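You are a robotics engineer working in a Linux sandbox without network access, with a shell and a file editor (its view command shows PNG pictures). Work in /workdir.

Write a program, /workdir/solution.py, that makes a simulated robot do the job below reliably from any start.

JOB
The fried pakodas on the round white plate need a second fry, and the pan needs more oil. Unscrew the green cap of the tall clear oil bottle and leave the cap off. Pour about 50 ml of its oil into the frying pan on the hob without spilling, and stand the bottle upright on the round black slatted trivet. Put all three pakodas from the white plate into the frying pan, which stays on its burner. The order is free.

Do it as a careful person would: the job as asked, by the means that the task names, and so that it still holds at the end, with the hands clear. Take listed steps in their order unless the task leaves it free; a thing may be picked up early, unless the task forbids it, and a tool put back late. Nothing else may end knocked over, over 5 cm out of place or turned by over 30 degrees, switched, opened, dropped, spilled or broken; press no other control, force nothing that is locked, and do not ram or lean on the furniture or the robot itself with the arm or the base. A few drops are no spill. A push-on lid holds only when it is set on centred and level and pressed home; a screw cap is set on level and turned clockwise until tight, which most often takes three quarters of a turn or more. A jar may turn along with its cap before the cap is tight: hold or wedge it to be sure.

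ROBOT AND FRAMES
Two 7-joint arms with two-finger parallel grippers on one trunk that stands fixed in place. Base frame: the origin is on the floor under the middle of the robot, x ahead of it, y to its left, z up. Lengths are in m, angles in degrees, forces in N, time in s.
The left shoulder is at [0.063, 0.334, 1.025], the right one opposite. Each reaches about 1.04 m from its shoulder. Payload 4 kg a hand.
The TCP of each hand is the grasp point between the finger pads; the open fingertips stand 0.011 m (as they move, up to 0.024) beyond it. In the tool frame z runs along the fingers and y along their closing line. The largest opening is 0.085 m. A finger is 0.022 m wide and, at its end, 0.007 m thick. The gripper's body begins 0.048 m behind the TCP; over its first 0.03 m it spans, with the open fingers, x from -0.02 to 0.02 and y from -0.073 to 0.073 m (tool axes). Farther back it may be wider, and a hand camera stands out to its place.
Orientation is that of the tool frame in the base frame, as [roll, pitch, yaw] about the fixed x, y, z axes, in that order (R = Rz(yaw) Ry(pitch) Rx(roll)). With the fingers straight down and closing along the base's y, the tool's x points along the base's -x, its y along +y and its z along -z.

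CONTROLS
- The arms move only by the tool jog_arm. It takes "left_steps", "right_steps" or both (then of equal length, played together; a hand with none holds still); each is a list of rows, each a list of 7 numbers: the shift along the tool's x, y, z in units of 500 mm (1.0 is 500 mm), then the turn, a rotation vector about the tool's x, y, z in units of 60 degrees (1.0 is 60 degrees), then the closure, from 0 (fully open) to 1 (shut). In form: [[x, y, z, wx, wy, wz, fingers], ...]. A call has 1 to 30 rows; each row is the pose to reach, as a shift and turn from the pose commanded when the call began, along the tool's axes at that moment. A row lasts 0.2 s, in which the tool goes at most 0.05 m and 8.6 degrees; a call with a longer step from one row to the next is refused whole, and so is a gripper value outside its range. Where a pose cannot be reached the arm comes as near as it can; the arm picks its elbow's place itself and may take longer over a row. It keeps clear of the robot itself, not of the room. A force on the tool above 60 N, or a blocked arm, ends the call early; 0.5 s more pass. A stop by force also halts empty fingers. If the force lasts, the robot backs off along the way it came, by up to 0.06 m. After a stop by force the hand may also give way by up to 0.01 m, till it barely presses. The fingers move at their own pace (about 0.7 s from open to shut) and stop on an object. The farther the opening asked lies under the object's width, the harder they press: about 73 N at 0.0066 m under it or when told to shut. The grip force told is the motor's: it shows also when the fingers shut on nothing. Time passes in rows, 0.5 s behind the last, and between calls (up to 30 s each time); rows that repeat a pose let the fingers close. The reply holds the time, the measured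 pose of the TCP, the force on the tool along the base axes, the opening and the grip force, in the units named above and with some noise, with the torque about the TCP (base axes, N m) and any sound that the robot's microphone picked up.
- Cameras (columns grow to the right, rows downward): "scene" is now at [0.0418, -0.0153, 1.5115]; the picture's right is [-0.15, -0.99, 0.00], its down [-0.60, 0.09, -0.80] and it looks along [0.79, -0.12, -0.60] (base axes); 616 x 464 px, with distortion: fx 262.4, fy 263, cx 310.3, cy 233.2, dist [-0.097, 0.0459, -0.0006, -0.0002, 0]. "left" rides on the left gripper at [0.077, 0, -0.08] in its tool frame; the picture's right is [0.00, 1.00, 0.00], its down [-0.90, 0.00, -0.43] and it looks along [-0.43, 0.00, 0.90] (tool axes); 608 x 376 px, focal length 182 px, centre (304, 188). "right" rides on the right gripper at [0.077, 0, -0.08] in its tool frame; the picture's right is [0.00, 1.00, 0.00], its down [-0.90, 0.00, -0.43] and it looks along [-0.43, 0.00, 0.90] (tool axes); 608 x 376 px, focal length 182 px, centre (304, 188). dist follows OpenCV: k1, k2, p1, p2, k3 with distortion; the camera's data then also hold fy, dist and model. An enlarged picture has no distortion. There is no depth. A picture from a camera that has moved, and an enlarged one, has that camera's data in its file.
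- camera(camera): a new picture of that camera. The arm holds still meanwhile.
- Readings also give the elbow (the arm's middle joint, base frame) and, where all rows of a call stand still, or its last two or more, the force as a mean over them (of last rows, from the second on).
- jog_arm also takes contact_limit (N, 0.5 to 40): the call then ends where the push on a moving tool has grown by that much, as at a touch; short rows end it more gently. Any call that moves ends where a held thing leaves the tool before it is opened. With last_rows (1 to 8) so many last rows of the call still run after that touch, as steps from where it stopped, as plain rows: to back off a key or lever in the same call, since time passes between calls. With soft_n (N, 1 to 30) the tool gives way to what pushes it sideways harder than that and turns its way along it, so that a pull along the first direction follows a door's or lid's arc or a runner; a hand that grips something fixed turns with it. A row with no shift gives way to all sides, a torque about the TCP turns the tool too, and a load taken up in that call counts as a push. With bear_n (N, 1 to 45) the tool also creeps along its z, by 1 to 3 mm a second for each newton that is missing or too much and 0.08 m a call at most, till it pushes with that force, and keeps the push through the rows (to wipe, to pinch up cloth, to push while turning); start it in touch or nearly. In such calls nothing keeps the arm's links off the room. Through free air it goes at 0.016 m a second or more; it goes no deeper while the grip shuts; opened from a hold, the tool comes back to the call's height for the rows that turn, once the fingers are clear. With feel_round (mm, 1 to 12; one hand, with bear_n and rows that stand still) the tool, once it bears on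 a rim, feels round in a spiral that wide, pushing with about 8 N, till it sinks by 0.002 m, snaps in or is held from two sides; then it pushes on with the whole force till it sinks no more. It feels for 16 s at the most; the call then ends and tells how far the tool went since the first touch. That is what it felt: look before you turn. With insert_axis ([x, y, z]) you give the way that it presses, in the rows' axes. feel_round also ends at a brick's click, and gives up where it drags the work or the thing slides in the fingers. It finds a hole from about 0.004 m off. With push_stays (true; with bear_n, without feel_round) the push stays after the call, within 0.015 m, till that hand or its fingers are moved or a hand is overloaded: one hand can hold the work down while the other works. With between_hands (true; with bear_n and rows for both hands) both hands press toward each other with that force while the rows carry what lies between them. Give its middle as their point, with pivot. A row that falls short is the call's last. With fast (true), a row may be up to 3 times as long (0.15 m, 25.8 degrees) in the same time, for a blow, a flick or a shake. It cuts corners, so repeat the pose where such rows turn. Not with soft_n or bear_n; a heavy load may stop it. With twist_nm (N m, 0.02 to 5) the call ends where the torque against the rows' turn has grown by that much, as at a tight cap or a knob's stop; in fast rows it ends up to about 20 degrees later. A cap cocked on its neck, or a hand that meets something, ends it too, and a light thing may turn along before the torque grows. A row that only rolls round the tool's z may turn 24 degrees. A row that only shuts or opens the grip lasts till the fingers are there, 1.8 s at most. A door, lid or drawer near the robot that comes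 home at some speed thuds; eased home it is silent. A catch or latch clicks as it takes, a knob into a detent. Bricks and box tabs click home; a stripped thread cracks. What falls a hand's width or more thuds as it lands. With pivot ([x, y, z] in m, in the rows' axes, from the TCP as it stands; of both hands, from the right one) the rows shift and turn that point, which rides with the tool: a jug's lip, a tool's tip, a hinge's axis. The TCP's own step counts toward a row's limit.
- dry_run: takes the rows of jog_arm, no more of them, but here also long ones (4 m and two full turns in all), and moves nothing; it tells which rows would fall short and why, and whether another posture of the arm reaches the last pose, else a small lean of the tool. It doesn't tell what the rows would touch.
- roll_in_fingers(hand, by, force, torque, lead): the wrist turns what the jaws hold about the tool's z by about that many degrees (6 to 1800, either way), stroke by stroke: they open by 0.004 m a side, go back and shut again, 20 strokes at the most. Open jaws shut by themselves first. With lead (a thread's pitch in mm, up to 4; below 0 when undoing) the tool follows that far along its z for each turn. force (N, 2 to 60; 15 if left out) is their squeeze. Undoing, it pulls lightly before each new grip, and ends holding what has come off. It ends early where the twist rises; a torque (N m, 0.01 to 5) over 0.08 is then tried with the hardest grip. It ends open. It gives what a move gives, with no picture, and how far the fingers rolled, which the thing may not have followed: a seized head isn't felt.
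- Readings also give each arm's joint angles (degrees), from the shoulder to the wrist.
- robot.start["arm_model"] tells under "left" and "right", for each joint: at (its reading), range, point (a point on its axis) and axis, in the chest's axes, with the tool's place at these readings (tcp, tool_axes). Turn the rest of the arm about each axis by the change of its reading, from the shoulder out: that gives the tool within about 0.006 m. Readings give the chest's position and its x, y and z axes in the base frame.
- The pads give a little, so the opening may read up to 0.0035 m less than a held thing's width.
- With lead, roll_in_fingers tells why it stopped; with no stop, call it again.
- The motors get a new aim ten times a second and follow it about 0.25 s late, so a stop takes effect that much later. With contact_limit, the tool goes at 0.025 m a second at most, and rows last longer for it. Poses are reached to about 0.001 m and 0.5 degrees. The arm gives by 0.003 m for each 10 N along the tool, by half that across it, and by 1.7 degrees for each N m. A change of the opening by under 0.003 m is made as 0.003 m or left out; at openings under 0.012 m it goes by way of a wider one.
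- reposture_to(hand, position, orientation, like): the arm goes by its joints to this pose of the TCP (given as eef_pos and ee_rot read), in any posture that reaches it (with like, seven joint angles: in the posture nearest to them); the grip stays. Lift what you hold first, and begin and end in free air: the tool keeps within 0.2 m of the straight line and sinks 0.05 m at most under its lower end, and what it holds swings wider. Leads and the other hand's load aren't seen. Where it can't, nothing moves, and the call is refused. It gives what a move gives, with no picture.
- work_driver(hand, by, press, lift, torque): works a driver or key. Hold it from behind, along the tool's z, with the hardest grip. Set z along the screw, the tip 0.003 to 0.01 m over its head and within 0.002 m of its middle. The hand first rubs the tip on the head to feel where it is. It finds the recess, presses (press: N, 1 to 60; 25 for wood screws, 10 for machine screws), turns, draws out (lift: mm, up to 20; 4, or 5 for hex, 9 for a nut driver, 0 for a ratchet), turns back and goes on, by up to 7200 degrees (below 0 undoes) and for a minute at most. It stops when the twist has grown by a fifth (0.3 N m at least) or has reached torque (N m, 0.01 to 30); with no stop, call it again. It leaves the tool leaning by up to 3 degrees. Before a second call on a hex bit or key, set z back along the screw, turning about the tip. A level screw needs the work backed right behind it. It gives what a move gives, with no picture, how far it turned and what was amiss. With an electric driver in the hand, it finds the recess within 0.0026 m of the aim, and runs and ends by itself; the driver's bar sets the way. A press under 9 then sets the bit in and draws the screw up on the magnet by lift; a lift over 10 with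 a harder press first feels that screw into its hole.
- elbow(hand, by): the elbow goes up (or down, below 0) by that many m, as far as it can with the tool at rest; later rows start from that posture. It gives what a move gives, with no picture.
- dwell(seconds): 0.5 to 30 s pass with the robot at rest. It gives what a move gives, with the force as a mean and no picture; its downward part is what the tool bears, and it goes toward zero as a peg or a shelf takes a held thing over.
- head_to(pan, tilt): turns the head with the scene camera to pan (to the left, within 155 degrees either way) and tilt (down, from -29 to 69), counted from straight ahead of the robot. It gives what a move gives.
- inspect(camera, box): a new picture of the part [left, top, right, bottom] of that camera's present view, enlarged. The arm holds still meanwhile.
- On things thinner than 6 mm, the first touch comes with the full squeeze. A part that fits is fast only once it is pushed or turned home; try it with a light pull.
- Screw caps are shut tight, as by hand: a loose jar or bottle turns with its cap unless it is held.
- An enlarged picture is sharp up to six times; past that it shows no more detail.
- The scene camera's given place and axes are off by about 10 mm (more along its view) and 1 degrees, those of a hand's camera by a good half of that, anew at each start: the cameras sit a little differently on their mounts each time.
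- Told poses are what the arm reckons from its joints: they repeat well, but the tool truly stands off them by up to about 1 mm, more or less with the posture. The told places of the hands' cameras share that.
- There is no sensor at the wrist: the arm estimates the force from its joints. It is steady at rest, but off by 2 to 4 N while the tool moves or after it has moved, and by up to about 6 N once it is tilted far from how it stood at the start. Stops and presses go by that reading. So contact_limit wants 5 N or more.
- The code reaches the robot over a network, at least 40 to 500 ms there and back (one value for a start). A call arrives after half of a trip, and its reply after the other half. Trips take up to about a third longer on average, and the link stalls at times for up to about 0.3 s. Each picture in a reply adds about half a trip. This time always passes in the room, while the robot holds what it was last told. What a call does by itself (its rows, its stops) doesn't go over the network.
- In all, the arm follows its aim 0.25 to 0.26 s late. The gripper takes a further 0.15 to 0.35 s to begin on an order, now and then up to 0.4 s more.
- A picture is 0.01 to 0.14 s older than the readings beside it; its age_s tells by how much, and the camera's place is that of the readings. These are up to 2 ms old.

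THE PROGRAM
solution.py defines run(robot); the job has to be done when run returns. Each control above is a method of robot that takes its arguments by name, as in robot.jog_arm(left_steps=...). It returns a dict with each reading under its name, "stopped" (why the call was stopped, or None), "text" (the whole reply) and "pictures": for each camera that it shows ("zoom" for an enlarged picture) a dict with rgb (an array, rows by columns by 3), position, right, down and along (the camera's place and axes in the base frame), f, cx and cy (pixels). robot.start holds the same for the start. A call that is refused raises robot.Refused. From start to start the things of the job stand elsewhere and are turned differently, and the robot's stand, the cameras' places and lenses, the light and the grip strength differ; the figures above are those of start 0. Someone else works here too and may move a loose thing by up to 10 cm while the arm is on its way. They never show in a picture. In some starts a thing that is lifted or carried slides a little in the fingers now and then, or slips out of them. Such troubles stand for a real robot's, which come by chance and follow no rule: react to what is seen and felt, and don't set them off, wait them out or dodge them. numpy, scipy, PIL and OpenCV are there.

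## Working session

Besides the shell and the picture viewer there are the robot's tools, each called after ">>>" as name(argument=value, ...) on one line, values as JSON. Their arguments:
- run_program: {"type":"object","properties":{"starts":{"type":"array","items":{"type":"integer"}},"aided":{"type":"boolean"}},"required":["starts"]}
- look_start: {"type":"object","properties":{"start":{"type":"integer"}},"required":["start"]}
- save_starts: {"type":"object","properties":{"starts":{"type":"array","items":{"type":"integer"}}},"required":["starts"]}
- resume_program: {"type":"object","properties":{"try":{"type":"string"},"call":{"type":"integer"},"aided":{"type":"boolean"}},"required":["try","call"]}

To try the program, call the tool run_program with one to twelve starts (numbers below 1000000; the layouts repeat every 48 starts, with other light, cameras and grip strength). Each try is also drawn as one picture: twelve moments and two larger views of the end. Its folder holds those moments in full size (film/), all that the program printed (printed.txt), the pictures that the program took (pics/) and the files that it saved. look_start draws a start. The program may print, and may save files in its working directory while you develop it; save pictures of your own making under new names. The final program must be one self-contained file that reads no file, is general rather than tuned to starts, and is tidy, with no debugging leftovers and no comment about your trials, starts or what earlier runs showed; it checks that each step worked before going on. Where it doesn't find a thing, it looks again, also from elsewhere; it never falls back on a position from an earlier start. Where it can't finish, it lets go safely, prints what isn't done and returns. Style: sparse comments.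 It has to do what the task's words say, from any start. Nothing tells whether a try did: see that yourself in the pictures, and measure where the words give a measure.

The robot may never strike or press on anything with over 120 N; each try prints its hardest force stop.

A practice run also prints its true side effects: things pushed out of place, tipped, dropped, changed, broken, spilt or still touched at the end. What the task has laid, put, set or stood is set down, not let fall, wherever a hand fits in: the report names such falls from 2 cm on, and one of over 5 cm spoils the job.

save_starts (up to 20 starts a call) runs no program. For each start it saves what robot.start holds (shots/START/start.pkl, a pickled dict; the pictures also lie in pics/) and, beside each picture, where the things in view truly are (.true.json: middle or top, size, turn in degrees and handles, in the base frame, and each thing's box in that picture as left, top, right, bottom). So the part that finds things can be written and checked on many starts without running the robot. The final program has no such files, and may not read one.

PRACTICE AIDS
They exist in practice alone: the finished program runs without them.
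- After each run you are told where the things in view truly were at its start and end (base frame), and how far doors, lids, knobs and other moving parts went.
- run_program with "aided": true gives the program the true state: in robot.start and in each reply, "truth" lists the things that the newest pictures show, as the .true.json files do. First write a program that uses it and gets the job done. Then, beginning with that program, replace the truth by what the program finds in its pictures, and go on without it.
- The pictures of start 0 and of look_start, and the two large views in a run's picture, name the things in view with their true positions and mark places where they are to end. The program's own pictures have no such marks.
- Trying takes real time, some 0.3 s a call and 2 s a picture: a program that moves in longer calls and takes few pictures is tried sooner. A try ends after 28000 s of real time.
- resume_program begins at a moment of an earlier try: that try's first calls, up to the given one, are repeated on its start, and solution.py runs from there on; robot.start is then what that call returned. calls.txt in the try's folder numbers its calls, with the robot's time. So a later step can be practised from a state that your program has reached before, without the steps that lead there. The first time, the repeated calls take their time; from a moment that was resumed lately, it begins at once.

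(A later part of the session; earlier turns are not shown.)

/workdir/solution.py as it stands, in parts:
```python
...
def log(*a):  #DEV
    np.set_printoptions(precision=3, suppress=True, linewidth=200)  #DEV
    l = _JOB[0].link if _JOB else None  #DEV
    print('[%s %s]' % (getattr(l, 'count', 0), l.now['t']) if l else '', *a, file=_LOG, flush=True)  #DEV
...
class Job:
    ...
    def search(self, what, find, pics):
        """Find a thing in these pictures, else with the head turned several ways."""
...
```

>>> run_program(starts=[2,5,18,26,45,1,3,8,24,33,40,47], aided=true)

```text
start 2: the program crashed; ended at 417 s after 200 calls; force stops 0; side effects: oil bottle is still touched; picture: runs/017_start2/film.png
truly, at the start (base frame, m): sunflower oil bottle middle [0.536, -0.222, 1.006], turned -56.0 degrees; frying pan middle [0.804, -0.076, 0.948], turned -114.0 degrees; trivet top [0.518, 0.021, 0.888], turned 90.0 degrees; pakoda middle [0.485, 0.32, 0.889], turned -90.0 degrees; pakoda middle [0.485, 0.24, 0.888], turned -90.0 degrees; pakoda middle [0.55, 0.28, 0.889], turned -90.0 degrees; lid middle [0.536, -0.222, 1.137], turned -56.0 degrees; side plate middle [0.51, 0.28, 0.88], turned -90.0 degrees; trivet middle [0.518, 0.021, 0.879], turned 90.0 degrees
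truly, at the end (base frame, m): sunflower oil bottle middle [0.844, 0.024, 1.152], turned -11.0 degrees; frying pan middle [0.804, -0.076, 0.948], turned -114.0 degrees; trivet top [0.518, 0.021, 0.888], turned 90.0 degrees; pakoda middle [0.802, 0.018, 0.933], turned -16.0 degrees; pakoda middle [0.838, -0.033, 0.932], turned -15.0 degrees; pakoda middle [0.87, 0.018, 0.933], turned -47.0 degrees; large burner crown middle [0.826, 0.013, 0.895], turned -90.0 degrees; left pan support middle [0.957, 0.014, 0.903], turned -90.0 degrees; wok burner cap middle [0.944, -0.246, 0.905], turned -90.0 degrees; middle pan support middle [0.957, -0.247, 0.903], turned -90.0 degrees; wok burner crown middle [0.944, -0.246, 0.894], turned -90.0 degrees; trivet middle [0.518, 0.021, 0.879], turned 90.0 degrees; front left knob middle [0.688, -0.3, 0.904], turned to 160.0 degrees (shut 0.0, open 160.0); lid middle [0.618, -0.334, 0.879], turned -22.0 degrees; middle knob middle [0.688, -0.456, 0.904], turned to 0.0 degrees (shut 0.0, open 160.0); back left knob middle [0.688, -0.378, 0.904], turned to 0.0 degrees (shut 0.0, open 160.0)
truly, parts that move: middle knob turns from 0 (shut) to 160 (open) degrees: 0 at the start, 0 to 0 on the way, 0 at the end; back left knob turns from 0 (shut) to 160 (open) degrees: 0 at the start, 0 to 0 on the way, 0 at the end; back right knob turns from 0 (shut) to 160 (open) degrees: 0 at the start, 0 to 0 on the way, 0 at the end; front left knob turns from 0 (shut) to 160 (open) degrees: 160 at the start, 160 to 160 on the way, 160 at the end; front right knob turns from 0 (shut) to 160 (open) degrees: 0 at the start, 0 to 0 on the way, 0 at the end; top drawer slides from 0 (shut) to 475 (open) mm: 0 at the start, 0 to 0 on the way, 0 at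 the end; left hob cupboard door turns from 0 (shut) to 108 (open) degrees: 0 at the start, 0 to 0 on the way, 0 at the end
Traceback (most recent call last):
  File "solution.py", line 1012, in run
    job.pour()
    ~~~~~~~~^^
  File "solution.py", line 940, in pour
    shot('upright')
    ~~~~^^^^^^^^^^^
  File "solution.py", line 930, in shot
    DATA.append(dict(tag=tag, t=n['t'], pic=n['pictures']['zoom'], pos=arm.pos, R=arm.axes, mount=arm.mount, truth=self.link.truth.get('sunflower oil bottle'), width=arm.width))
                                ~^^^^^
KeyError: 't'

start 5: the program crashed; ended at 392 s after 227 calls; force stops 0; side effects: pakoda broken; pakoda broken; oil bottle is still touched; picture: runs/017_start5/film.png
truly, at the start (base frame, m): sunflower oil bottle middle [0.549, -0.44, 1.006], turned 31.0 degrees; frying pan middle [0.804, -0.176, 0.948], turned -114.0 degrees; trivet top [0.514, -0.198, 0.888], turned 71.0 degrees; pakoda middle [0.485, 0.22, 0.889], turned -90.0 degrees; pakoda middle [0.485, 0.14, 0.888], turned -90.0 degrees; pakoda middle [0.55, 0.18, 0.889], turned -90.0 degrees; lid middle [0.549, -0.44, 1.137], turned 31.0 degrees; side plate middle [0.51, 0.18, 0.88], turned -90.0 degrees
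truly, at the end (base frame, m): sunflower oil bottle middle [0.844, -0.076, 1.149], turned 80.0 degrees; frying pan middle [0.804, -0.176, 0.948], turned -114.0 degrees; trivet top [0.514, -0.198, 0.888], turned 71.0 degrees; pakoda middle [0.844, -0.133, 0.932], turned -25.0 degrees; large burner crown middle [0.826, -0.087, 0.895], turned -90.0 degrees; left pan support middle [0.957, -0.086, 0.903], turned -90.0 degrees; wok burner cap middle [0.944, -0.346, 0.905], turned -90.0 degrees; middle pan support middle [0.957, -0.347, 0.903], turned -90.0 degrees; wok burner crown middle [0.944, -0.346, 0.894], turned -90.0 degrees; front left knob middle [0.688, -0.4, 0.904], turned to 160.0 degrees (shut 0.0, open 160.0); trivet middle [0.514, -0.198, 0.879], turned 71.0 degrees; lid middle [0.542, -0.619, 0.879], turned -115.0 degrees; back left knob middle [0.688, -0.478, 0.904], turned to 0.0 degrees (shut 0.0, open 160.0); middle knob middle [0.688, -0.556, 0.904], turned to 0.0 degrees (shut 0.0, open 160.0)
truly, parts that move: front left knob turns from 0 (shut) to 160 (open) degrees: 160 at the start, 160 to 160 on the way, 160 at the end; back left knob turns from 0 (shut) to 160 (open) degrees: 0 at the start, 0 to 0 on the way, 0 at the end; middle knob turns from 0 (shut) to 160 (open) degrees: 0 at the start, 0 to 0 on the way, 0 at the end; top drawer slides from 0 (shut) to 475 (open) mm: 0 at the start, 0 to 0 on the way, 0 at the end; left hob cupboard door turns from 0 (shut) to 108 (open) degrees: 0 at the start, 0 to 0 on the way, 0 at the end; back right knob turns from 0 (shut) to 160 (open) degrees: 0 at the start, 0 to 0 on the way, 0 at the end; front right knob turns from 0 (shut) to 160 (open) degrees: 0 at the start, 0 to 0 on the way, 0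 at the end
Traceback (most recent call last):
  File "solution.py", line 1012, in run
    job.pour()
    ~~~~~~~~^^
  File "solution.py", line 940, in pour
    shot('upright')
    ~~~~^^^^^^^^^^^
  File "solution.py", line 930, in shot
    DATA.append(dict(tag=tag, t=n['t'], pic=n['pictures']['zoom'], pos=arm.pos, R=arm.axes, mount=arm.mount, truth=self.link.truth.get('sunflower oil bottle'), width=arm.width))
                                ~^^^^^
KeyError: 't'

start 18: the program crashed; ended at 550 s after 321 calls; force stops 0; side effects: pakoda broken; oil bottle is still touched; picture: runs/017_start18/film.png
truly, at the start (base frame, m): sunflower oil bottle middle [0.525, -0.524, 1.006], turned 152.0 degrees; frying pan middle [0.804, -0.176, 0.948], turned -114.0 degrees; trivet top [0.511, -0.071, 0.888], turned 34.0 degrees; pakoda middle [0.485, 0.22, 0.889], turned -90.0 degrees; pakoda middle [0.485, 0.14, 0.888], turned -90.0 degrees; pakoda middle [0.55, 0.18, 0.889], turned -90.0 degrees; lid middle [0.525, -0.524, 1.137], turned 152.0 degrees; side plate middle [0.51, 0.18, 0.88], turned -90.0 degrees; trivet middle [0.511, -0.071, 0.879], turned 34.0 degrees
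truly, at the end (base frame, m): sunflower oil bottle middle [0.845, -0.073, 1.153], turned 170.0 degrees; frying pan middle [0.804, -0.176, 0.948], turned -114.0 degrees; trivet top [0.511, -0.071, 0.888], turned 34.0 degrees; pakoda middle [0.803, -0.083, 0.932], turned 147.0 degrees; pakoda middle [0.843, -0.133, 0.932], turned -27.0 degrees; large burner crown middle [0.826, -0.087, 0.895], turned -90.0 degrees; left pan support middle [0.957, -0.086, 0.903], turned -90.0 degrees; wok burner cap middle [0.944, -0.346, 0.905], turned -90.0 degrees; middle pan support middle [0.957, -0.347, 0.903], turned -90.0 degrees; wok burner crown middle [0.944, -0.346, 0.894], turned -90.0 degrees; trivet middle [0.511, -0.071, 0.879], turned 34.0 degrees; front left knob middle [0.688, -0.4, 0.904], turned to 160.0 degrees (shut 0.0, open 160.0); back left knob middle [0.688, -0.478, 0.904], turned to 0.0 degrees (shut 0.0, open 160.0); middle knob middle [0.688, -0.556, 0.904], turned to 0.0 degrees (shut 0.0, open 160.0)
truly, parts that move: front left knob turns from 0 (shut) to 160 (open) degrees: 160 at the start, 160 to 160 on the way, 160 at the end; back left knob turns from 0 (shut) to 160 (open) degrees: 0 at the start, 0 to 0 on the way, 0 at the end; middle knob turns from 0 (shut) to 160 (open) degrees: 0 at the start, 0 to 0 on the way, 0 at the end; top drawer slides from 0 (shut) to 475 (open) mm: 0 at the start, 0 to 0 on the way, 0 at the end; left hob cupboard door turns from 0 (shut) to 108 (open) degrees: 0 at the start, 0 to 0 on the way, 0 at the end; back right knob turns from 0 (shut) to 160 (open) degrees: 0 at the start, 0 to 0 on the way, 0 at the end; front right knob turns from 0 (shut) to 160 (open) degrees: 0 at the start, 0 to 0 on the way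, 0 at the end
Traceback (most recent call last):
  File "solution.py", line 1012, in run
    job.pour()
    ~~~~~~~~^^
  File "solution.py", line 940, in pour
    shot('upright')
    ~~~~^^^^^^^^^^^
  File "solution.py", line 930, in shot
    DATA.append(dict(tag=tag, t=n['t'], pic=n['pictures']['zoom'], pos=arm.pos, R=arm.axes, mount=arm.mount, truth=self.link.truth.get('sunflower oil bottle'), width=arm.width))
                                ~^^^^^
KeyError: 't'

start 26: the program crashed; ended at 412 s after 205 calls; force stops 0; side effects: oil bottle is still touched; picture: runs/017_start26/film.png
truly, at the start (base frame, m): sunflower oil bottle middle [0.595, -0.348, 1.006], turned 41.0 degrees; frying pan middle [0.854, -0.126, 0.948], turned -114.0 degrees; trivet top [0.512, -0.132, 0.888], turned 161.0 degrees; pakoda middle [0.535, 0.27, 0.889], turned -90.0 degrees; pakoda middle [0.535, 0.19, 0.888], turned -90.0 degrees; pakoda middle [0.6, 0.23, 0.889], turned -90.0 degrees; lid middle [0.595, -0.348, 1.137], turned 41.0 degrees; side plate middle [0.56, 0.23, 0.88], turned -90.0 degrees
truly, at the end (base frame, m): sunflower oil bottle middle [0.901, -0.028, 1.151], turned 80.0 degrees; frying pan middle [0.854, -0.126, 0.948], turned -114.0 degrees; trivet top [0.512, -0.132, 0.888], turned 161.0 degrees; large burner crown middle [0.876, -0.037, 0.895], turned -90.0 degrees; left pan support middle [1.007, -0.036, 0.903], turned -90.0 degrees; wok burner cap middle [0.994, -0.296, 0.905], turned -90.0 degrees; middle pan support middle [1.007, -0.297, 0.903], turned -90.0 degrees; wok burner crown middle [0.994, -0.296, 0.894], turned -90.0 degrees; lid middle [0.502, -0.551, 0.879], turned -89.0 degrees; front left knob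 middle [0.738, -0.35, 0.904], turned to 160.0 degrees (shut 0.0, open 160.0)
truly, parts that move: front left knob turns from 0 (shut) to 160 (open) degrees: 160 at the start, 160 to 160 on the way, 160 at the end; back left knob turns from 0 (shut) to 160 (open) degrees: 0 at the start, 0 to 0 on the way, 0 at the end; middle knob turns from 0 (shut) to 160 (open) degrees: 0 at the start, 0 to 0 on the way, 0 at the end; back right knob turns from 0 (shut) to 160 (open) degrees: 0 at the start, 0 to 0 on the way, 0 at the end; top drawer slides from 0 (shut) to 475 (open) mm: 0 at the start, 0 to 0 on the way, 0 at the end; left hob cupboard door turns from 0 (shut) to 108 (open) degrees: 0 at the start, 0 to 0 on the way, 0 at the end; front right knob turns from 0 (shut) to 160 (open) degrees: 0 at the start, 0 to 0 on the way, 0 at the end
Traceback (most recent call last):
  File "solution.py", line 1012, in run
    job.pour()
    ~~~~~~~~^^
  File "solution.py", line 940, in pour
    shot('upright')
    ~~~~^^^^^^^^^^^
  File "solution.py", line 930, in shot
    DATA.append(dict(tag=tag, t=n['t'], pic=n['pictures']['zoom'], pos=arm.pos, R=arm.axes, mount=arm.mount, truth=self.link.truth.get('sunflower oil bottle'), width=arm.width))
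                                ~^^^^^
KeyError: 't'

start 45: the program crashed; ended at 377 s after 197 calls; force stops 0; side effects: oil bottle is still touched; oil bottle/cap is still touched; picture: runs/017_start45/film.png
truly, at the start (base frame, m): sunflower oil bottle middle [0.545, -0.22, 1.006], turned 114.0 degrees; frying pan middle [0.854, -0.076, 0.948], turned -114.0 degrees; trivet top [0.538, -0.036, 0.888], turned 107.0 degrees; pakoda middle [0.535, 0.32, 0.889], turned -90.0 degrees; pakoda middle [0.535, 0.24, 0.888], turned -90.0 degrees; pakoda middle [0.6, 0.28, 0.889], turned -90.0 degrees; lid middle [0.545, -0.22, 1.137], turned 114.0 degrees; trivet middle [0.538, -0.036, 0.879], turned 107.0 degrees
truly, at the end (base frame, m): sunflower oil bottle middle [0.897, 0.023, 1.154], turned 170.0 degrees; frying pan middle [0.854, -0.076, 0.948], turned -114.0 degrees; trivet top [0.538, -0.036, 0.888], turned 107.0 degrees; pakoda middle [0.858, 0.014, 0.933], turned -14.0 degrees; pakoda middle [0.918, 0.019, 0.932], turned -10.0 degrees; pakoda middle [0.9, -0.036, 0.932], turned -23.0 degrees; large burner crown middle [0.876, 0.013, 0.895], turned -90.0 degrees; left pan support middle [1.007, 0.014, 0.903], turned -90.0 degrees; wok burner cap middle [0.994, -0.246, 0.905], turned -90.0 degrees; middle pan support middle [1.007, -0.247, 0.903], turned -90.0 degrees; wok burner crown middle [0.994, -0.246, 0.894], turned -90.0 degrees; front left knob middle [0.738, -0.3, 0.904], turned to 160.0 degrees (shut 0.0, open 160.0); trivet middle [0.538, -0.036, 0.879], turned 107.0 degrees
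truly, parts that move: back left knob turns from 0 (shut) to 160 (open) degrees: 0 at the start, 0 to 0 on the way, 0 at the end; front left knob turns from 0 (shut) to 160 (open) degrees: 160 at the start, 160 to 160 on the way, 160 at the end; middle knob turns from 0 (shut) to 160 (open) degrees: 0 at the start, 0 to 0 on the way, 0 at the end; back right knob turns from 0 (shut) to 160 (open) degrees: 0 at the start, 0 to 0 on the way, 0 at the end; top drawer slides from 0 (shut) to 475 (open) mm: 0 at the start, 0 to 0 on the way, 0 at the end; left hob cupboard door turns from 0 (shut) to 108 (open) degrees: 0 at the start, 0 to 0 on the way, 0 at the end
Traceback (most recent call last):
  File "solution.py", line 1012, in run
    job.pour()
    ~~~~~~~~^^
  File "solution.py", line 940, in pour
    shot('upright')
    ~~~~^^^^^^^^^^^
  File "solution.py", line 930, in shot
    DATA.append(dict(tag=tag, t=n['t'], pic=n['pictures']['zoom'], pos=arm.pos, R=arm.axes, mount=arm.mount, truth=self.link.truth.get('sunflower oil bottle'), width=arm.width))
                                ~^^^^^
KeyError: 't'

start 1: the program crashed; ended at 381 s after 211 calls; force stops 0; side effects: pakoda broken; oil bottle is still touched; picture: runs/017_start1/film.png
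truly, at the start (base frame, m): sunflower oil bottle middle [0.449, -0.299, 1.006], turned 147.0 degrees; frying pan middle [0.804, -0.126, 0.948], turned -114.0 degrees; trivet top [0.471, -0.018, 0.888], turned -108.0 degrees; pakoda middle [0.485, 0.27, 0.889], turned -90.0 degrees; pakoda middle [0.485, 0.19, 0.888], turned -90.0 degrees; pakoda middle [0.55, 0.23, 0.889], turned -90.0 degrees; lid middle [0.449, -0.299, 1.137], turned 147.0 degrees; side plate middle [0.51, 0.23, 0.88], turned -90.0 degrees; trivet middle [0.471, -0.018, 0.879], turned -108.0 degrees
truly, at the end (base frame, m): sunflower oil bottle middle [0.854, -0.027, 1.15], turned 173.0 degrees; frying pan middle [0.804, -0.126, 0.948], turned -114.0 degrees; trivet top [0.471, -0.018, 0.888], turned -108.0 degrees; pakoda middle [0.864, -0.029, 0.932], turned -41.0 degrees; pakoda middle [0.842, -0.085, 0.932], turned -27.0 degrees; large burner crown middle [0.826, -0.037, 0.895], turned -90.0 degrees; left pan support middle [0.957, -0.036, 0.903], turned -90.0 degrees; wok burner cap middle [0.944, -0.296, 0.905], turned -90.0 degrees; middle pan support middle [0.957, -0.297, 0.903], turned -90.0 degrees; wok burner crown middle [0.944, -0.296, 0.894], turned -90.0 degrees; lid middle [0.485, -0.376, 0.879], turned 0.0 degrees; front left knob middle [0.688, -0.35, 0.904], turned to 160.0 degrees (shut 0.0, open 160.0); back left knob middle [0.688, -0.428, 0.904], turned to 0.0 degrees (shut 0.0, open 160.0); middle knob middle [0.688, -0.506, 0.904], turned to 0.0 degrees (shut 0.0, open 160.0); trivet middle [0.471, -0.018, 0.879], turned -108.0 degrees
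truly, parts that move: back left knob turns from 0 (shut) to 160 (open) degrees: 0 at the start, 0 to 0 on the way, 0 at the end; front left knob turns from 0 (shut) to 160 (open) degrees: 160 at the start, 160 to 160 on the way, 160 at the end; middle knob turns from 0 (shut) to 160 (open) degrees: 0 at the start, 0 to 0 on the way, 0 at the end; back right knob turns from 0 (shut) to 160 (open) degrees: 0 at the start, 0 to 0 on the way, 0 at the end; top drawer slides from 0 (shut) to 475 (open) mm: 0 at the start, 0 to 0 on the way, 0 at the end; left hob cupboard door turns from 0 (shut) to 108 (open) degrees: 0 at the start, 0 to 0 on the way, 0 at the end; front right knob turns from 0 (shut) to 160 (open) degrees: 0 at the start, 0 to 0 on the way, 0 at the end
Traceback (most recent call last):
  File "solution.py", line 1012, in run
    job.pour()
    ~~~~~~~~^^
  File "solution.py", line 940, in pour
    shot('upright')
    ~~~~^^^^^^^^^^^
  File "solution.py", line 930, in shot
    DATA.append(dict(tag=tag, t=n['t'], pic=n['pictures']['zoom'], pos=arm.pos, R=arm.axes, mount=arm.mount, truth=self.link.truth.get('sunflower oil bottle'), width=arm.width))
                                ~^^^^^
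KeyError: 't'

start 3: the program crashed; ended at 351 s after 172 calls; force stops 0; side effects: oil bottle broken; oil bottle is still touched; picture: runs/017_start3/film.png
truly, at the start (base frame, m): sunflower oil bottle middle [0.415, -0.327, 1.006], turned -111.0 degrees; frying pan middle [0.804, -0.126, 0.948], turned -114.0 degrees; trivet top [0.547, -0.062, 0.888], turned -119.0 degrees; pakoda middle [0.485, 0.27, 0.889], turned -90.0 degrees; pakoda middle [0.485, 0.19, 0.888], turned -90.0 degrees; pakoda middle [0.55, 0.23, 0.889], turned -90.0 degrees; lid middle [0.415, -0.327, 1.137], turned -111.0 degrees; side plate middle [0.51, 0.23, 0.88], turned -90.0 degrees; trivet middle [0.547, -0.062, 0.879], turned -119.0 degrees
truly, at the end (base frame, m): sunflower oil bottle middle [0.843, -0.023, 1.153], turned -10.0 degrees; frying pan middle [0.804, -0.126, 0.948], turned -114.0 degrees; trivet top [0.547, -0.062, 0.888], turned -119.0 degrees; pakoda middle [0.809, -0.032, 0.933], turned -21.0 degrees; pakoda middle [0.844, -0.083, 0.933], turned -28.0 degrees; large burner crown middle [0.826, -0.037, 0.895], turned -90.0 degrees; left pan support middle [0.957, -0.036, 0.903], turned -90.0 degrees; wok burner cap middle [0.944, -0.296, 0.905], turned -90.0 degrees; middle pan support middle [0.957, -0.297, 0.903], turned -90.0 degrees; wok burner crown middle [0.944, -0.296, 0.894], turned -90.0 degrees; lid middle [0.511, -0.478, 0.879], turned 50.0 degrees; trivet middle [0.547, -0.062, 0.879], turned -119.0 degrees; front left knob middle [0.688, -0.35, 0.904], turned to 160.0 degrees (shut 0.0, open 160.0); back left knob middle [0.688, -0.428, 0.904], turned to 0.0 degrees (shut 0.0, open 160.0); middle knob middle [0.688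, -0.506, 0.904], turned to 0.0 degrees (shut 0.0, open 160.0)
truly, parts that move: back left knob turns from 0 (shut) to 160 (open) degrees: 0 at the start, 0 to 0 on the way, 0 at the end; front left knob turns from 0 (shut) to 160 (open) degrees: 160 at the start, 160 to 160 on the way, 160 at the end; middle knob turns from 0 (shut) to 160 (open) degrees: 0 at the start, 0 to 0 on the way, 0 at the end; back right knob turns from 0 (shut) to 160 (open) degrees: 0 at the start, 0 to 0 on the way, 0 at the end; top drawer slides from 0 (shut) to 475 (open) mm: 0 at the start, 0 to 0 on the way, 0 at the end; left hob cupboard door turns from 0 (shut) to 108 (open) degrees: 0 at the start, 0 to 0 on the way, 0 at the end; front right knob turns from 0 (shut) to 160 (open) degrees: 0 at the start, 0 to 0 on the way, 0 at the end; right hob cupboard door turns from 0 (shut) to 108 (open) degrees: 0 at the start, 0 to 0 on the way, 0 at the end
Traceback (most recent call last):
  File "solution.py", line 1012, in run
    job.pour()
    ~~~~~~~~^^
  File "solution.py", line 940, in pour
    shot('upright')
    ~~~~^^^^^^^^^^^
  File "solution.py", line 930, in shot
    DATA.append(dict(tag=tag, t=n['t'], pic=n['pictures']['zoom'], pos=arm.pos, R=arm.axes, mount=arm.mount, truth=self.link.truth.get('sunflower oil bottle'), width=arm.width))
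                                ~^^^^^
KeyError: 't'

start 8: the program crashed; ended at 376 s after 176 calls; force stops 0; side effects: oil bottle is still touched; picture: runs/017_start8/film.png
truly, at the start (base frame, m): sunflower oil bottle middle [0.408, -0.21, 1.006], turned 180.0 degrees; frying pan middle [0.804, -0.076, 0.948], turned -114.0 degrees; trivet top [0.529, 0.012, 0.888], turned 148.0 degrees; pakoda middle [0.485, 0.32, 0.889], turned -90.0 degrees; pakoda middle [0.485, 0.24, 0.888], turned -90.0 degrees; pakoda middle [0.55, 0.28, 0.889], turned -90.0 degrees; lid middle [0.408, -0.21, 1.137], turned 180.0 degrees; trivet middle [0.529, 0.012, 0.879], turned 148.0 degrees; side plate middle [0.51, 0.28, 0.88], turned -90.0 degrees
truly, at the end (base frame, m): sunflower oil bottle middle [0.849, 0.025, 1.151], turned -101.0 degrees; frying pan middle [0.804, -0.076, 0.948], turned -114.0 degrees; trivet top [0.529, 0.012, 0.888], turned 148.0 degrees; pakoda middle [0.806, 0.017, 0.933], turned -17.0 degrees; pakoda middle [0.865, 0.024, 0.932], turned -15.0 degrees; pakoda middle [0.847, -0.034, 0.932], turned -26.0 degrees; large burner crown middle [0.826, 0.013, 0.895], turned -90.0 degrees; left pan support middle [0.957, 0.014, 0.903], turned -90.0 degrees; wok burner cap middle [0.944, -0.246, 0.905], turned -90.0 degrees; middle pan support middle [0.957, -0.247, 0.903], turned -90.0 degrees; wok burner crown middle [0.944, -0.246, 0.894], turned -90.0 degrees; trivet middle [0.529, 0.012, 0.879], turned 148.0 degrees; lid middle [0.569, -0.29, 0.879], turned -16.0 degrees; front left knob middle [0.688, -0.3, 0.904], turned to 160.0 degrees (shut 0.0, open 160.0); middle knob middle [0.688, -0.456, 0.904], turned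 to 0.0 degrees (shut 0.0, open 160.0); back left knob middle [0.688, -0.378, 0.904], turned to 0.0 degrees (shut 0.0, open 160.0)
truly, parts that move: middle knob turns from 0 (shut) to 160 (open) degrees: 0 at the start, 0 to 0 on the way, 0 at the end; back left knob turns from 0 (shut) to 160 (open) degrees: 0 at the start, 0 to 0 on the way, 0 at the end; back right knob turns from 0 (shut) to 160 (open) degrees: 0 at the start, 0 to 0 on the way, 0 at the end; front left knob turns from 0 (shut) to 160 (open) degrees: 160 at the start, 160 to 160 on the way, 160 at the end; front right knob turns from 0 (shut) to 160 (open) degrees: 0 at the start, 0 to 0 on the way, 0 at the end; top drawer slides from 0 (shut) to 475 (open) mm: 0 at the start, 0 to 0 on the way, 0 at the end; left hob cupboard door turns from 0 (shut) to 108 (open) degrees: 0 at the start, 0 to 0 on the way, 0 at the end
Traceback (most recent call last):
  File "solution.py", line 1012, in run
    job.pour()
    ~~~~~~~~^^
  File "solution.py", line 940, in pour
    shot('upright')
    ~~~~^^^^^^^^^^^
  File "solution.py", line 930, in shot
    DATA.append(dict(tag=tag, t=n['t'], pic=n['pictures']['zoom'], pos=arm.pos, R=arm.axes, mount=arm.mount, truth=self.link.truth.get('sunflower oil bottle'), width=arm.width))
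                                ~^^^^^
KeyError: 't'

start 24: the program crashed; ended at 434 s after 234 calls; force stops 0; side effects: pakoda broken; pakoda broken; oil bottle is still touched; picture: runs/017_start24/film.png
truly, at the start (base frame, m): sunflower oil bottle middle [0.456, -0.384, 1.006], turned 51.0 degrees; frying pan middle [0.854, -0.126, 0.948], turned -114.0 degrees; trivet top [0.6, -0.029, 0.888], turned 37.0 degrees; pakoda middle [0.535, 0.27, 0.889], turned -90.0 degrees; pakoda middle [0.535, 0.19, 0.888], turned -90.0 degrees; pakoda middle [0.6, 0.23, 0.889], turned -90.0 degrees; lid middle [0.456, -0.384, 1.137], turned 51.0 degrees; side plate middle [0.56, 0.23, 0.88], turned -90.0 degrees
truly, at the end (base frame, m): sunflower oil bottle middle [0.892, -0.024, 1.148], turned 76.0 degrees; frying pan middle [0.854, -0.126, 0.948], turned -114.0 degrees; trivet top [0.6, -0.029, 0.888], turned 37.0 degrees; large burner crown middle [0.876, -0.037, 0.895], turned -90.0 degrees; left pan support middle [1.007, -0.036, 0.903], turned -90.0 degrees; wok burner cap middle [0.994, -0.296, 0.905], turned -90.0 degrees; middle pan support middle [1.007, -0.297, 0.903], turned -90.0 degrees; wok burner crown middle [0.994, -0.296, 0.894], turned -90.0 degrees; trivet middle [0.6, -0.029, 0.879], turned 37.0 degrees; lid middle [0.62, -0.459, 0.879], turned -137.0 degrees; front left knob middle [0.738, -0.35, 0.904], turned to 160.0 degrees (shut 0.0, open 160.0)
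truly, parts that move: front left knob turns from 0 (shut) to 160 (open) degrees: 160 at the start, 160 to 160 on the way, 160 at the end; back left knob turns from 0 (shut) to 160 (open) degrees: 0 at the start, 0 to 0 on the way, 0 at the end; middle knob turns from 0 (shut) to 160 (open) degrees: 0 at the start, 0 to 0 on the way, 0 at the end; back right knob turns from 0 (shut) to 160 (open) degrees: 0 at the start, 0 to 0 on the way, 0 at the end; top drawer slides from 0 (shut) to 475 (open) mm: 0 at the start, 0 to 0 on the way, 0 at the end; left hob cupboard door turns from 0 (shut) to 108 (open) degrees: 0 at the start, 0 to 0 on the way, 0 at the end; front right knob turns from 0 (shut) to 160 (open) degrees: 0 at the start, 0 to 0 on the way, 0 at the end
Traceback (most recent call last):
  File "solution.py", line 1012, in run
    job.pour()
    ~~~~~~~~^^
  File "solution.py", line 940, in pour
    shot('upright')
    ~~~~^^^^^^^^^^^
  File "solution.py", line 930, in shot
    DATA.append(dict(tag=tag, t=n['t'], pic=n['pictures']['zoom'], pos=arm.pos, R=arm.axes, mount=arm.mount, truth=self.link.truth.get('sunflower oil bottle'), width=arm.width))
                                ~^^^^^
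KeyError: 't'

start 33: the program crashed; ended at 398 s after 201 calls; force stops 0; side effects: pakoda broken; oil bottle is still touched; oil bottle/cap is still touched; picture: runs/017_start33/film.png
truly, at the start (base frame, m): sunflower oil bottle middle [0.355, -0.407, 1.006], turned 57.0 degrees; frying pan middle [0.754, -0.076, 0.948], turned -114.0 degrees; trivet top [0.476, -0.221, 0.888], turned 21.0 degrees; pakoda middle [0.435, 0.32, 0.889], turned -90.0 degrees; pakoda middle [0.435, 0.24, 0.888], turned -90.0 degrees; pakoda middle [0.5, 0.28, 0.889], turned -90.0 degrees; lid middle [0.355, -0.407, 1.137], turned 57.0 degrees; trivet middle [0.476, -0.221, 0.879], turned 21.0 degrees; side plate middle [0.46, 0.28, 0.88], turned -90.0 degrees
truly, at the end (base frame, m): sunflower oil bottle middle [0.357, -0.409, 1.007], turned 100.0 degrees; frying pan middle [0.754, -0.076, 0.948], turned -114.0 degrees; trivet top [0.476, -0.221, 0.888], turned 21.0 degrees; pakoda middle [0.75, 0.021, 0.933], turned -21.0 degrees; pakoda middle [0.82, 0.016, 0.932], turned 152.0 degrees; pakoda middle [0.791, -0.035, 0.933], turned -29.0 degrees; lid middle [0.355, -0.407, 1.177], turned 31.0 degrees; trivet middle [0.476, -0.221, 0.879], turned 21.0 degrees; back left knob middle [0.638, -0.378, 0.904], turned to 0.0 degrees (shut 0.0, open 160.0); middle knob middle [0.638, -0.456, 0.904], turned to 0.0 degrees (shut 0.0, open 160.0); front left knob middle [0.638, -0.3, 0.904], turned to 160.0 degrees (shut 0.0, open 160.0); back right knob middle [0.638, -0.534, 0.904], turned to 0.0 degrees (shut 0.0, open 160.0); front right knob middle [0.638, -0.612, 0.904], turned to 0.0 degrees (shut 0.0, open 160.0); small burner cap middle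 [0.783, -0.508, 0.906], turned -90.0 degrees; small burner crown middle [0.783, -0.508, 0.895], turned -90.0 degrees
truly, parts that move: middle knob turns from 0 (shut) to 160 (open) degrees: 0 at the start, 0 to 0 on the way, 0 at the end; back left knob turns from 0 (shut) to 160 (open) degrees: 0 at the start, 0 to 0 on the way, 0 at the end; back right knob turns from 0 (shut) to 160 (open) degrees: 0 at the start, 0 to 0 on the way, 0 at the end; front left knob turns from 0 (shut) to 160 (open) degrees: 160 at the start, 160 to 160 on the way, 160 at the end; front right knob turns from 0 (shut) to 160 (open) degrees: 0 at the start, 0 to 0 on the way, 0 at the end; top drawer slides from 0 (shut) to 475 (open) mm: 0 at the start, 0 to 0 on the way, 0 at the end; left hob cupboard door turns from 0 (shut) to 108 (open) degrees: 0 at the start, 0 to 0 on the way, 0 at the end
Traceback (most recent call last):
  File "solution.py", line 1009, in run
    job.take_cap_off()
    ~~~~~~~~~~~~~~~~^^
  File "solution.py", line 882, in take_cap_off
    raise Unfinished('there is no free place for the cap')
<run_path>.Unfinished: there is no free place for the cap

start 40: the program crashed; ended at 365 s after 181 calls; force stops 0; side effects: oil bottle is still touched; picture: runs/017_start40/film.png
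truly, at the start (base frame, m): sunflower oil bottle middle [0.488, -0.265, 1.006], turned 63.0 degrees; frying pan middle [0.804, -0.076, 0.948], turned -114.0 degrees; trivet top [0.447, 0.03, 0.888], turned -94.0 degrees; pakoda middle [0.485, 0.32, 0.889], turned -90.0 degrees; pakoda middle [0.485, 0.24, 0.888], turned -90.0 degrees; pakoda middle [0.55, 0.28, 0.889], turned -90.0 degrees; lid middle [0.488, -0.265, 1.137], turned 63.0 degrees; trivet middle [0.447, 0.03, 0.879], turned -94.0 degrees; side plate middle [0.51, 0.28, 0.88], turned -90.0 degrees
truly, at the end (base frame, m): sunflower oil bottle middle [0.844, 0.025, 1.152], turned 80.0 degrees; frying pan middle [0.804, -0.076, 0.948], turned -114.0 degrees; trivet top [0.447, 0.03, 0.888], turned -94.0 degrees; pakoda middle [0.805, 0.016, 0.933], turned -16.0 degrees; pakoda middle [0.867, 0.02, 0.932], turned -16.0 degrees; pakoda middle [0.844, -0.035, 0.932], turned -26.0 degrees; large burner crown middle [0.826, 0.013, 0.895], turned -90.0 degrees; left pan support middle [0.957, 0.014, 0.903], turned -90.0 degrees; wok burner cap middle [0.944, -0.246, 0.905], turned -90.0 degrees; middle pan support middle [0.957, -0.247, 0.903], turned -90.0 degrees; wok burner crown middle [0.944, -0.246, 0.894], turned -90.0 degrees; front left knob middle [0.688, -0.3, 0.904], turned to 160.0 degrees (shut 0.0, open 160.0); middle knob middle [0.688, -0.456, 0.904], turned to 0.0 degrees (shut 0.0, open 160.0); back left knob middle [0.688, -0.378, 0.904], turned to 0.0 degrees (shut 0.0, open 160.0); back right knob middle [0.688, -0.534, 0.904], turned to 0.0 degrees (shut 0.0, open 160.0); lid middle [0.54, -0.67, 0.879], turned 6.0 degrees
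truly, parts that move: middle knob turns from 0 (shut) to 160 (open) degrees: 0 at the start, 0 to 0 on the way, 0 at the end; back left knob turns from 0 (shut) to 160 (open) degrees: 0 at the start, 0 to 0 on the way, 0 at the end; back right knob turns from 0 (shut) to 160 (open) degrees: 0 at the start, 0 to 0 on the way, 0 at the end; front left knob turns from 0 (shut) to 160 (open) degrees: 160 at the start, 160 to 160 on the way, 160 at the end; front right knob turns from 0 (shut) to 160 (open) degrees: 0 at the start, 0 to 0 on the way, 0 at the end; top drawer slides from 0 (shut) to 475 (open) mm: 0 at the start, 0 to 0 on the way, 0 at the end; left hob cupboard door turns from 0 (shut) to 108 (open) degrees: 0 at the start, 0 to 0 on the way, 0 at the end
Traceback (most recent call last):
  File "solution.py", line 1012, in run
    job.pour()
    ~~~~~~~~^^
  File "solution.py", line 940, in pour
    shot('upright')
    ~~~~^^^^^^^^^^^
  File "solution.py", line 930, in shot
    DATA.append(dict(tag=tag, t=n['t'], pic=n['pictures']['zoom'], pos=arm.pos, R=arm.axes, mount=arm.mount, truth=self.link.truth.get('sunflower oil bottle'), width=arm.width))
                                ~^^^^^
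KeyError: 't'

start 47: the program crashed; ended at 363 s after 171 calls; force stops 0; side effects: oil bottle is still touched; picture: runs/017_start47/film.png
truly, at the start (base frame, m): sunflower oil bottle middle [0.438, -0.23, 1.006], turned -88.0 degrees; frying pan middle [0.804, -0.076, 0.948], turned -114.0 degrees; trivet top [0.478, 0.047, 0.888], turned 0.0 degrees; pakoda middle [0.485, 0.32, 0.889], turned -90.0 degrees; pakoda middle [0.485, 0.24, 0.888], turned -90.0 degrees; pakoda middle [0.55, 0.28, 0.889], turned -90.0 degrees; lid middle [0.438, -0.23, 1.137], turned -88.0 degrees; trivet middle [0.478, 0.047, 0.879], turned 0.0 degrees; side plate middle [0.51, 0.28, 0.88], turned -90.0 degrees
truly, at the end (base frame, m): sunflower oil bottle middle [0.844, 0.026, 1.152], turned -10.0 degrees; frying pan middle [0.804, -0.076, 0.948], turned -114.0 degrees; trivet top [0.478, 0.047, 0.888], turned 0.0 degrees; pakoda middle [0.804, 0.018, 0.933], turned -17.0 degrees; pakoda middle [0.863, 0.023, 0.932], turned -17.0 degrees; large burner crown middle [0.826, 0.013, 0.895], turned -90.0 degrees; left pan support middle [0.957, 0.014, 0.903], turned -90.0 degrees; wok burner cap middle [0.944, -0.246, 0.905], turned -90.0 degrees; middle pan support middle [0.957, -0.247, 0.903], turned -90.0 degrees; wok burner crown middle [0.944, -0.246, 0.894], turned -90.0 degrees; lid middle [0.591, -0.345, 0.879], turned 60.0 degrees; front left knob middle [0.688, -0.3, 0.904], turned to 160.0 degrees (shut 0.0, open 160.0); middle knob middle [0.688, -0.456, 0.904], turned to 0.0 degrees (shut 0.0, open 160.0); back left knob middle [0.688, -0.378, 0.904], turned to 0.0 degrees (shut 0.0, open 160.0); trivet middle [0.478, 0.047, 0.879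], turned 0.0 degrees; back right knob middle [0.688, -0.534, 0.904], turned to 0.0 degrees (shut 0.0, open 160.0)
truly, parts that move: middle knob turns from 0 (shut) to 160 (open) degrees: 0 at the start, 0 to 0 on the way, 0 at the end; back left knob turns from 0 (shut) to 160 (open) degrees: 0 at the start, 0 to 0 on the way, 0 at the end; back right knob turns from 0 (shut) to 160 (open) degrees: 0 at the start, 0 to 0 on the way, 0 at the end; front left knob turns from 0 (shut) to 160 (open) degrees: 160 at the start, 160 to 160 on the way, 160 at the end; front right knob turns from 0 (shut) to 160 (open) degrees: 0 at the start, 0 to 0 on the way, 0 at the end; top drawer slides from 0 (shut) to 475 (open) mm: 0 at the start, 0 to 0 on the way, 0 at the end; left hob cupboard door turns from 0 (shut) to 108 (open) degrees: 0 at the start, 0 to 0 on the way, 0 at the end
Traceback (most recent call last):
  File "solution.py", line 1012, in run
    job.pour()
    ~~~~~~~~^^
  File "solution.py", line 940, in pour
    shot('upright')
    ~~~~^^^^^^^^^^^
  File "solution.py", line 930, in shot
    DATA.append(dict(tag=tag, t=n['t'], pic=n['pictures']['zoom'], pos=arm.pos, R=arm.axes, mount=arm.mount, truth=self.link.truth.get('sunflower oil bottle'), width=arm.width))
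                                ~^^^^^
KeyError: 't'
```

```bash
cd /workdir/runs; for s in 2 5 18 26 45 1 3 8 24 33 40 47; do echo -n "$s $(stat -c %y 017_start$s/solution.py | cut -c12-16)-$(stat -c %y 017_start$s/log.txt | cut -c12-16) "; python3 - $s <<'E'
import sys,re
L=open(f'/workdir/runs/017_start{sys.argv[1]}/log.txt').read().split('\n')
out=[]
for l in L:
    b=l.split('] ',1)[-1]
    if b.startswith('FIRM'): out.append(b)
    elif 'lump yaw' in b: out.append('\n    L%s w%s e%s'%(re.search(r'yaw (\S+)',b)[1],re.search(r'width 0.0(\S+)',b)[1],str([round(float(x)) for x in re.search(r'mm \[(.*?)\]',b)[1].split()]).replace(' ','')))
    elif 'touch' in b and 'stopped' not in b and '!' not in b: out.append('T'+b.split()[1][3:])
    elif b.startswith('  grip'):
        f=b.split()
        if float(f[3])>0.35: out.append(f[1][3:]+':'+f[3])
    elif 'left the tool' in b: out.append('LEFT')
    elif 'over pan' in b: out.append('over '+b.split()[2][0]+b.split()[4])
    elif 'release' in b: out.append('rel')
    elif 'in pan' in b: out.append('n%d'%b.count('array'))
    elif ' lost' in b: out.append('lost')
    elif 'sight None' in b: out.append('nosight')
    elif 'Unfinished' in b or 'Error' in b or 'strays' in b: out.append(b[:70])
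print(' '.join(out))
E
done
```

```text
2 04:46-05:07 FIRM 4.5 nosight 
    L-101 w338 e[-1,0] T763 303:0.4 292:0.6 LEFT 283:1.7 275:3.3 271:4.2 267:6.0 over T5.5 rel n1 
    L-68 w309 e[-2,2] T766 285:10.3 over T10.3 rel n2 
    L-90 w317 e[-2,0] T796 315:0.6 305:0.6 284:0.5 274:0.5 264:6.6 over T6.8 rel n3
5 04:47-05:08 FIRM 5.5 
    L-81 w303 e[0,2] T769 285:1.7 276:4.6 248:1.1 237:3.0 230:7.5 over T6.7 rel n1 
    L-101 w337 e[1,1] T767 307:0.4 271:3.1 264:3.8 259:11.5 over T11.4 rel n2 
    L-91 w318 e[0,0] T795 276:1.5 266:2.9 259:29.4 LEFT lost 
    L-99 w288 e[1,1] T799 282:1.2 235:1.7 226:4.2 221:4.5 217:10.5 over T10.5 rel n3
18 04:47-05:14 FIRM 9.0 
    L-81 w304 e[1,2] T765 298:0.6 286:2.1 274:4.2 LEFT 263:12.2 over T7.5 rel n1 
    L-81 w332 e[1,0] T765 326:0.4 302:0.9 278:1.9 266:5.9 258:9.3 over T9.6 rel n2 
    L-91 w318 e[1,0] T766 LEFT 276:0.9 264:3.9 LEFT 252:0.7 216:4.0 LEFT 204:6.3 
    L-99 w274 e[1,0] T767 256:0.5 232:0.5 220:1.8 208:4.7 
    L73 w273 e[1,0] T765 LEFT 231:0.4 219:4.5 208:5.7 
    L65 w277 e[1,0] T764 271:0.6 223:3.8 211:3.9 
    L57 w280 e[0,0] T764 226:3.4 214:4.7 LEFT 203:6.7 
    L45 w272 e[0,0] T765 266:0.5 230:1.1 218:1.9 206:7.2 LEFT 200:15.1 over T8.0 rel n3
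26 04:45-05:06 FIRM 9.0 
    L-79 w282 e[2,1] nosight 
    L-79 w285 e[2,1] T773 279:2.1 267:6.0 LEFT 259:6.2 251:11.3 over T12.0 rel n1 
    L-91 w308 e[3,0] T774 302:0.4 278:1.6 266:1.6 254:10.2 over T10.6 rel n2 
    L80 w299 e[2,0] T771 269:4.2 258:13.0 over T12.7 rel n3
45 04:45-05:06 FIRM 4.5 
    L-82 w307 e[0,0] T766 283:2.8 277:3.8 273:4.7 over T4.8 rel n1 
    L-99 w338 e[0,-1] T769 302:0.4 292:0.4 282:0.4 272:9.7 over T9.3 rel n2 
    L-90 w317 e[0,-2] T765 303:0.6 293:0.5 272:1.2 264:3.8 260:4.8 over T5.2 rel n3
1 04:46-05:03 FIRM 3.5 
    L-80 w302 e[0,0] nosight 
    L-81 w306 e[-1,1] T766 336:0.6 292:0.8 285:2.4 281:1.2 274:5.1 LEFT lost 
    L-81 w266 e[-1,1] T766 252:0.5 244:2.4 240:8.6 over T8.5 rel n1 
    L-71 w336 e[0,-1] T805 LEFT 296:1.6 281:3.9 over T2.7 rel n2 
    L-89 w314 e[-1,-1] T767 308:1.2 301:2.3 LEFT 270:1.7 265:2.5 261:3.9 over T4.1 rel n3
3 04:47-05:03 FIRM 4.5 
    L-80 w302 e[0,2] T763 299:0.5 278:3.9 274:5.1 over T5.3 rel n1 
    L-99 w338 e[0,1] T763 313:0.5 271:2.5 265:4.4 261:5.4 over T4.8 rel n2 
    L-89 w314 e[0,0] T763 311:0.5 291:1.8 272:1.4 264:3.0 259:4.5 over T4.3 rel n3
8 04:45-05:03 FIRM 4.5 
    L-82 w301 e[0,2] T774 288:1.6 280:3.0 275:4.5 over T3.5 rel n1 
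    L-80 w334 e[1,1] T797 299:0.4 289:0.4 279:3.4 275:4.8 over T4.5 rel n2 
    L-90 w312 e[0,1] T771 310:0.5 267:6.2 over T6.3 rel n2 strays [] strays [] n2     raise Unfinished(f'{len(self.in_pan)} of the 3 pakodas are seen in <run_path>.Unfinished: 2 of the 3 pakodas are seen in the pan
24 04:47-05:06 FIRM 3.5 
    L-79 w307 e[1,1] T764 285:24.8 LEFT lost 
    L-79 w275 e[1,1] T764 269:0.4 261:0.6 253:1.4 247:3.0 243:4.7 over T4.2 rel n1 
    L-97 w340 e[1,0] T767 308:0.4 283:1.7 277:3.4 273:3.9 over T4.3 rel n2 
    L-88 w320 e[1,-1] T765 305:0.5 289:0.9 282:0.6 274:1.8 LEFT 269:0.5 235:1.3 228:3.7 LEFT over F0.0 n2 
    L-82 w291 e[1,-1] T765 268:0.4 260:0.4 243:0.9 236:5.2 over T4.7 rel n3
33 04:45-05:03 FIRM 3.5 
    L-79 w315 e[-2,1] T761 292:0.6 285:1.2 278:8.8 over T7.7 rel n1 
    L-98 w352 e[-1,0] T763 303:0.6 295:0.7 287:23.5 LEFT lost 
    L-98 w328 e[-1,0] nosight 
    L81 w328 e[-1,0] T763 269:0.4 252:2.5 248:4.2 over T3.8 rel n2 
    L-90 w323 e[-1,0] T796 308:0.5 283:0.4 274:0.5 266:5.5 over T5.4 rel n3
40 04:46-05:03 FIRM 9.0 
    L-82 w292 e[-1,1] T766 286:1.4 274:3.4 LEFT 262:7.2 LEFT 256:4.4 245:18.1 over T18.0 rel n1 
    L-101 w330 e[0,-1] nosight 
    L-98 w328 e[0,-1] T767 310:0.5 286:0.4 274:6.8 268:6.6 261:10.3 over T10.2 rel n2 
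    L-90 w302 e[-1,-1] T766 272:2.2 260:3.3 LEFT 248:9.6 over T7.6 rel n3
47 04:46-05:03 FIRM 4.5 
    L-74 w294 e[-2,2] T763 324:0.9 315:0.5 294:1.0 285:1.8 278:3.9 274:5.3 over T4.5 rel n1 
    L-81 w330 e[-1,0] T798 317:0.5 LEFT 275:2.3 269:3.6 265:5.2 over T5.5 rel n2 
    L-90 w307 e[-2,0] T766 272:0.7 263:4.8 over T4.1 rel n3
```

```bash
cd /workdir/runs; show(){ grep -E 'grip 0|touch 0|left the|lost|lump yaw' 017_start$1/log.txt | sed -n "$2" | cut -c1-130 | sed 's/jog_arm stopped in //; s/the commanded.*//'; echo; }; show 24 1,10p; show 33 10,22p; show 5 27,38p; show 1 1,26p;  show 45 11,22p
```

```text
[28 60.4]  lump yaw -79 width 0.0307 [0.601 0.231 0.888] err mm [0.779 1.066] true [0.6, 0.23, 0.889] -90.0 0
[33 70.2]  touch 0.8764 [np.float64(0.06371990637241329), np.float64(0.017842572117775343)] [-0.3, 0.7, 1.6] [-0.179 -0.466 10.   
[35 72.4]   grip 0.0337 0.0343 0.1
[36 74.0]   grip 0.0329 0.0329 0.0
[37 75.7]   grip 0.0320 0.0318 0.0
[38 77.4]   grip 0.0311 0.0315 0.0
[39 79.2]   grip 0.0302 0.0304 0.2
[40 80.7]   grip 0.0293 0.0297 0.3
[41 82.4]   grip 0.0285 0.0241 24.8
[42 83.1]    ! row 2 (left hand): the held thing left the tool; 

[42 93.2]   grip 0.0285 0.0292 1.2
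[43 94.7]   grip 0.0278 0.0281 8.8
[61 126.1]  lump yaw -98 width 0.0352 [0.434 0.24  0.888] err mm [-1.121 -0.17 ] true [0.435, 0.24, 0.888] -90.0 0
[66 137.2]  touch 0.8763 [np.float64(0.044964372959648266), np.float64(0.05997027065504205)] [-0.4, 0.6, 2.2] [ 0.921 -0.43   9.3 
[68 139.6]   grip 0.0382 0.0383 0.1
[69 141.4]   grip 0.0373 0.0373 0.1
[70 143.2]   grip 0.0364 0.0367 0.0
[71 144.9]   grip 0.0355 0.0356 0.1
[72 146.7]   grip 0.0346 0.0348 0.2
[73 148.5]   grip 0.0338 0.034 0.1
[74 150.3]   grip 0.0329 0.0327 0.1
[75 152.1]   grip 0.0320 0.0316 0.1
[76 153.8]   grip 0.0311 0.0308 0.2

[98 167.9]  lump yaw -91 width 0.0318 [0.485 0.22  0.888] err mm [0.477 0.473] true [0.485, 0.22, 0.889] -90.0 0
[103 178.9]  touch 0.8795 [np.float64(0.03906601627230266), np.float64(0.0631108384698803)] [3.2, -1.1, 1.4] [-0.077  0.127 13.   
[105 181.0]   grip 0.0348 0.0352 0.2
[106 182.6]   grip 0.0336 0.034 0.2
[107 184.2]   grip 0.0324 0.0329 0.1
[108 185.9]   grip 0.0312 0.0307 0.1
[109 187.5]   grip 0.0300 0.03 0.2
[110 189.3]   grip 0.0288 0.0288 0.0
[111 190.8]   grip 0.0276 0.0281 1.5
[112 192.5]   grip 0.0266 0.0276 2.9
[113 194.3]   grip 0.0259 0.0223 29.4
[114 194.9]    ! row 1 (left hand): the held thing left the tool; 

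[28 59.4]  lump yaw -80 width 0.0302 [0.55  0.23  0.888] err mm [-0.49   0.203] true [0.55, 0.23, 0.889] -90.0 0
[39 79.3]  lump yaw -81 width 0.0306 [0.519 0.23  0.888] err mm [-1.019  0.589] true [0.52, 0.229, 0.889] -90.0 0
[44 88.7]  touch 0.8766 [np.float64(0.034720013185593035), np.float64(0.012254105373820622)] [-0.7, 2.1, 5.7] [ 0.119 -0.789 10.3 
[46 90.6]   grip 0.0336 0.0335 0.6
[47 92.7]   grip 0.0328 0.0333 0.0
[48 94.3]   grip 0.0319 0.032 0.0
[49 96.0]   grip 0.0310 0.0317 0.0
[50 97.7]   grip 0.0301 0.0299 0.2
[51 99.3]   grip 0.0292 0.0291 0.8
[52 101.0]   grip 0.0285 0.0289 2.4
[53 102.6]   grip 0.0281 0.0291 1.2
[54 104.6]   grip 0.0274 0.0289 5.1
[55 106.5]    ! row 5 (left hand): the held thing left the tool; 
[55 106.5]  lost 0.0281 0.2
[64 121.9]  lump yaw -81 width 0.0266 [0.519 0.229 0.888] err mm [-1.168  0.824] true [0.52, 0.228, 0.889] -90.0 1
[69 131.6]  touch 0.8766 [np.float64(0.03295340180689038), np.float64(0.009816897616243322)] [-0.2, 0.4, 4.2] [ 0.568 -0.024 10.8 
[71 133.7]   grip 0.0296 0.0291 0.1
[72 135.3]   grip 0.0287 0.0291 0.1
[73 137.0]   grip 0.0279 0.0283 0.0
[74 138.6]   grip 0.0270 0.0273 0.0
[75 140.3]   grip 0.0261 0.0265 0.3
[76 141.9]   grip 0.0252 0.0255 0.5
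[77 143.8]   grip 0.0244 0.0252 2.4
[78 145.5]   grip 0.0240 0.0244 8.6
[96 174.2]  lump yaw -71 width 0.0336 [0.485 0.189 0.888] err mm [-0.076 -0.731] true [0.485, 0.19, 0.888] -90.0 0
[101 182.9]  touch 0.8805 [np.float64(0.03225868158131477), np.float64(0.0664567866962026)] [0.8, 1.7, 2.6] [ 0.076  0.131 13.8  ]

[60 121.8]  lump yaw -99 width 0.0338 [0.535 0.239 0.888] err mm [ 0.149 -1.129] true [0.535, 0.24, 0.888] -90.0 0
[65 132.9]  touch 0.8769 [np.float64(0.04383441566215592), np.float64(0.06209295814674985)] [0.4, 0.0, 0.5] [-0.249 -0.071 10.   ]
[67 135.2]   grip 0.0368 0.0372 0.1
[68 137.0]   grip 0.0357 0.0355 0.0
[69 138.7]   grip 0.0346 0.0348 0.0
[70 140.6]   grip 0.0335 0.0336 0.0
[71 142.4]   grip 0.0324 0.0329 0.0
[72 144.2]   grip 0.0313 0.0312 0.2
[73 146.1]   grip 0.0302 0.0304 0.4
[74 147.8]   grip 0.0292 0.0295 0.4
[75 149.4]   grip 0.0282 0.0283 0.4
[76 151.1]   grip 0.0272 0.0268 9.7
```

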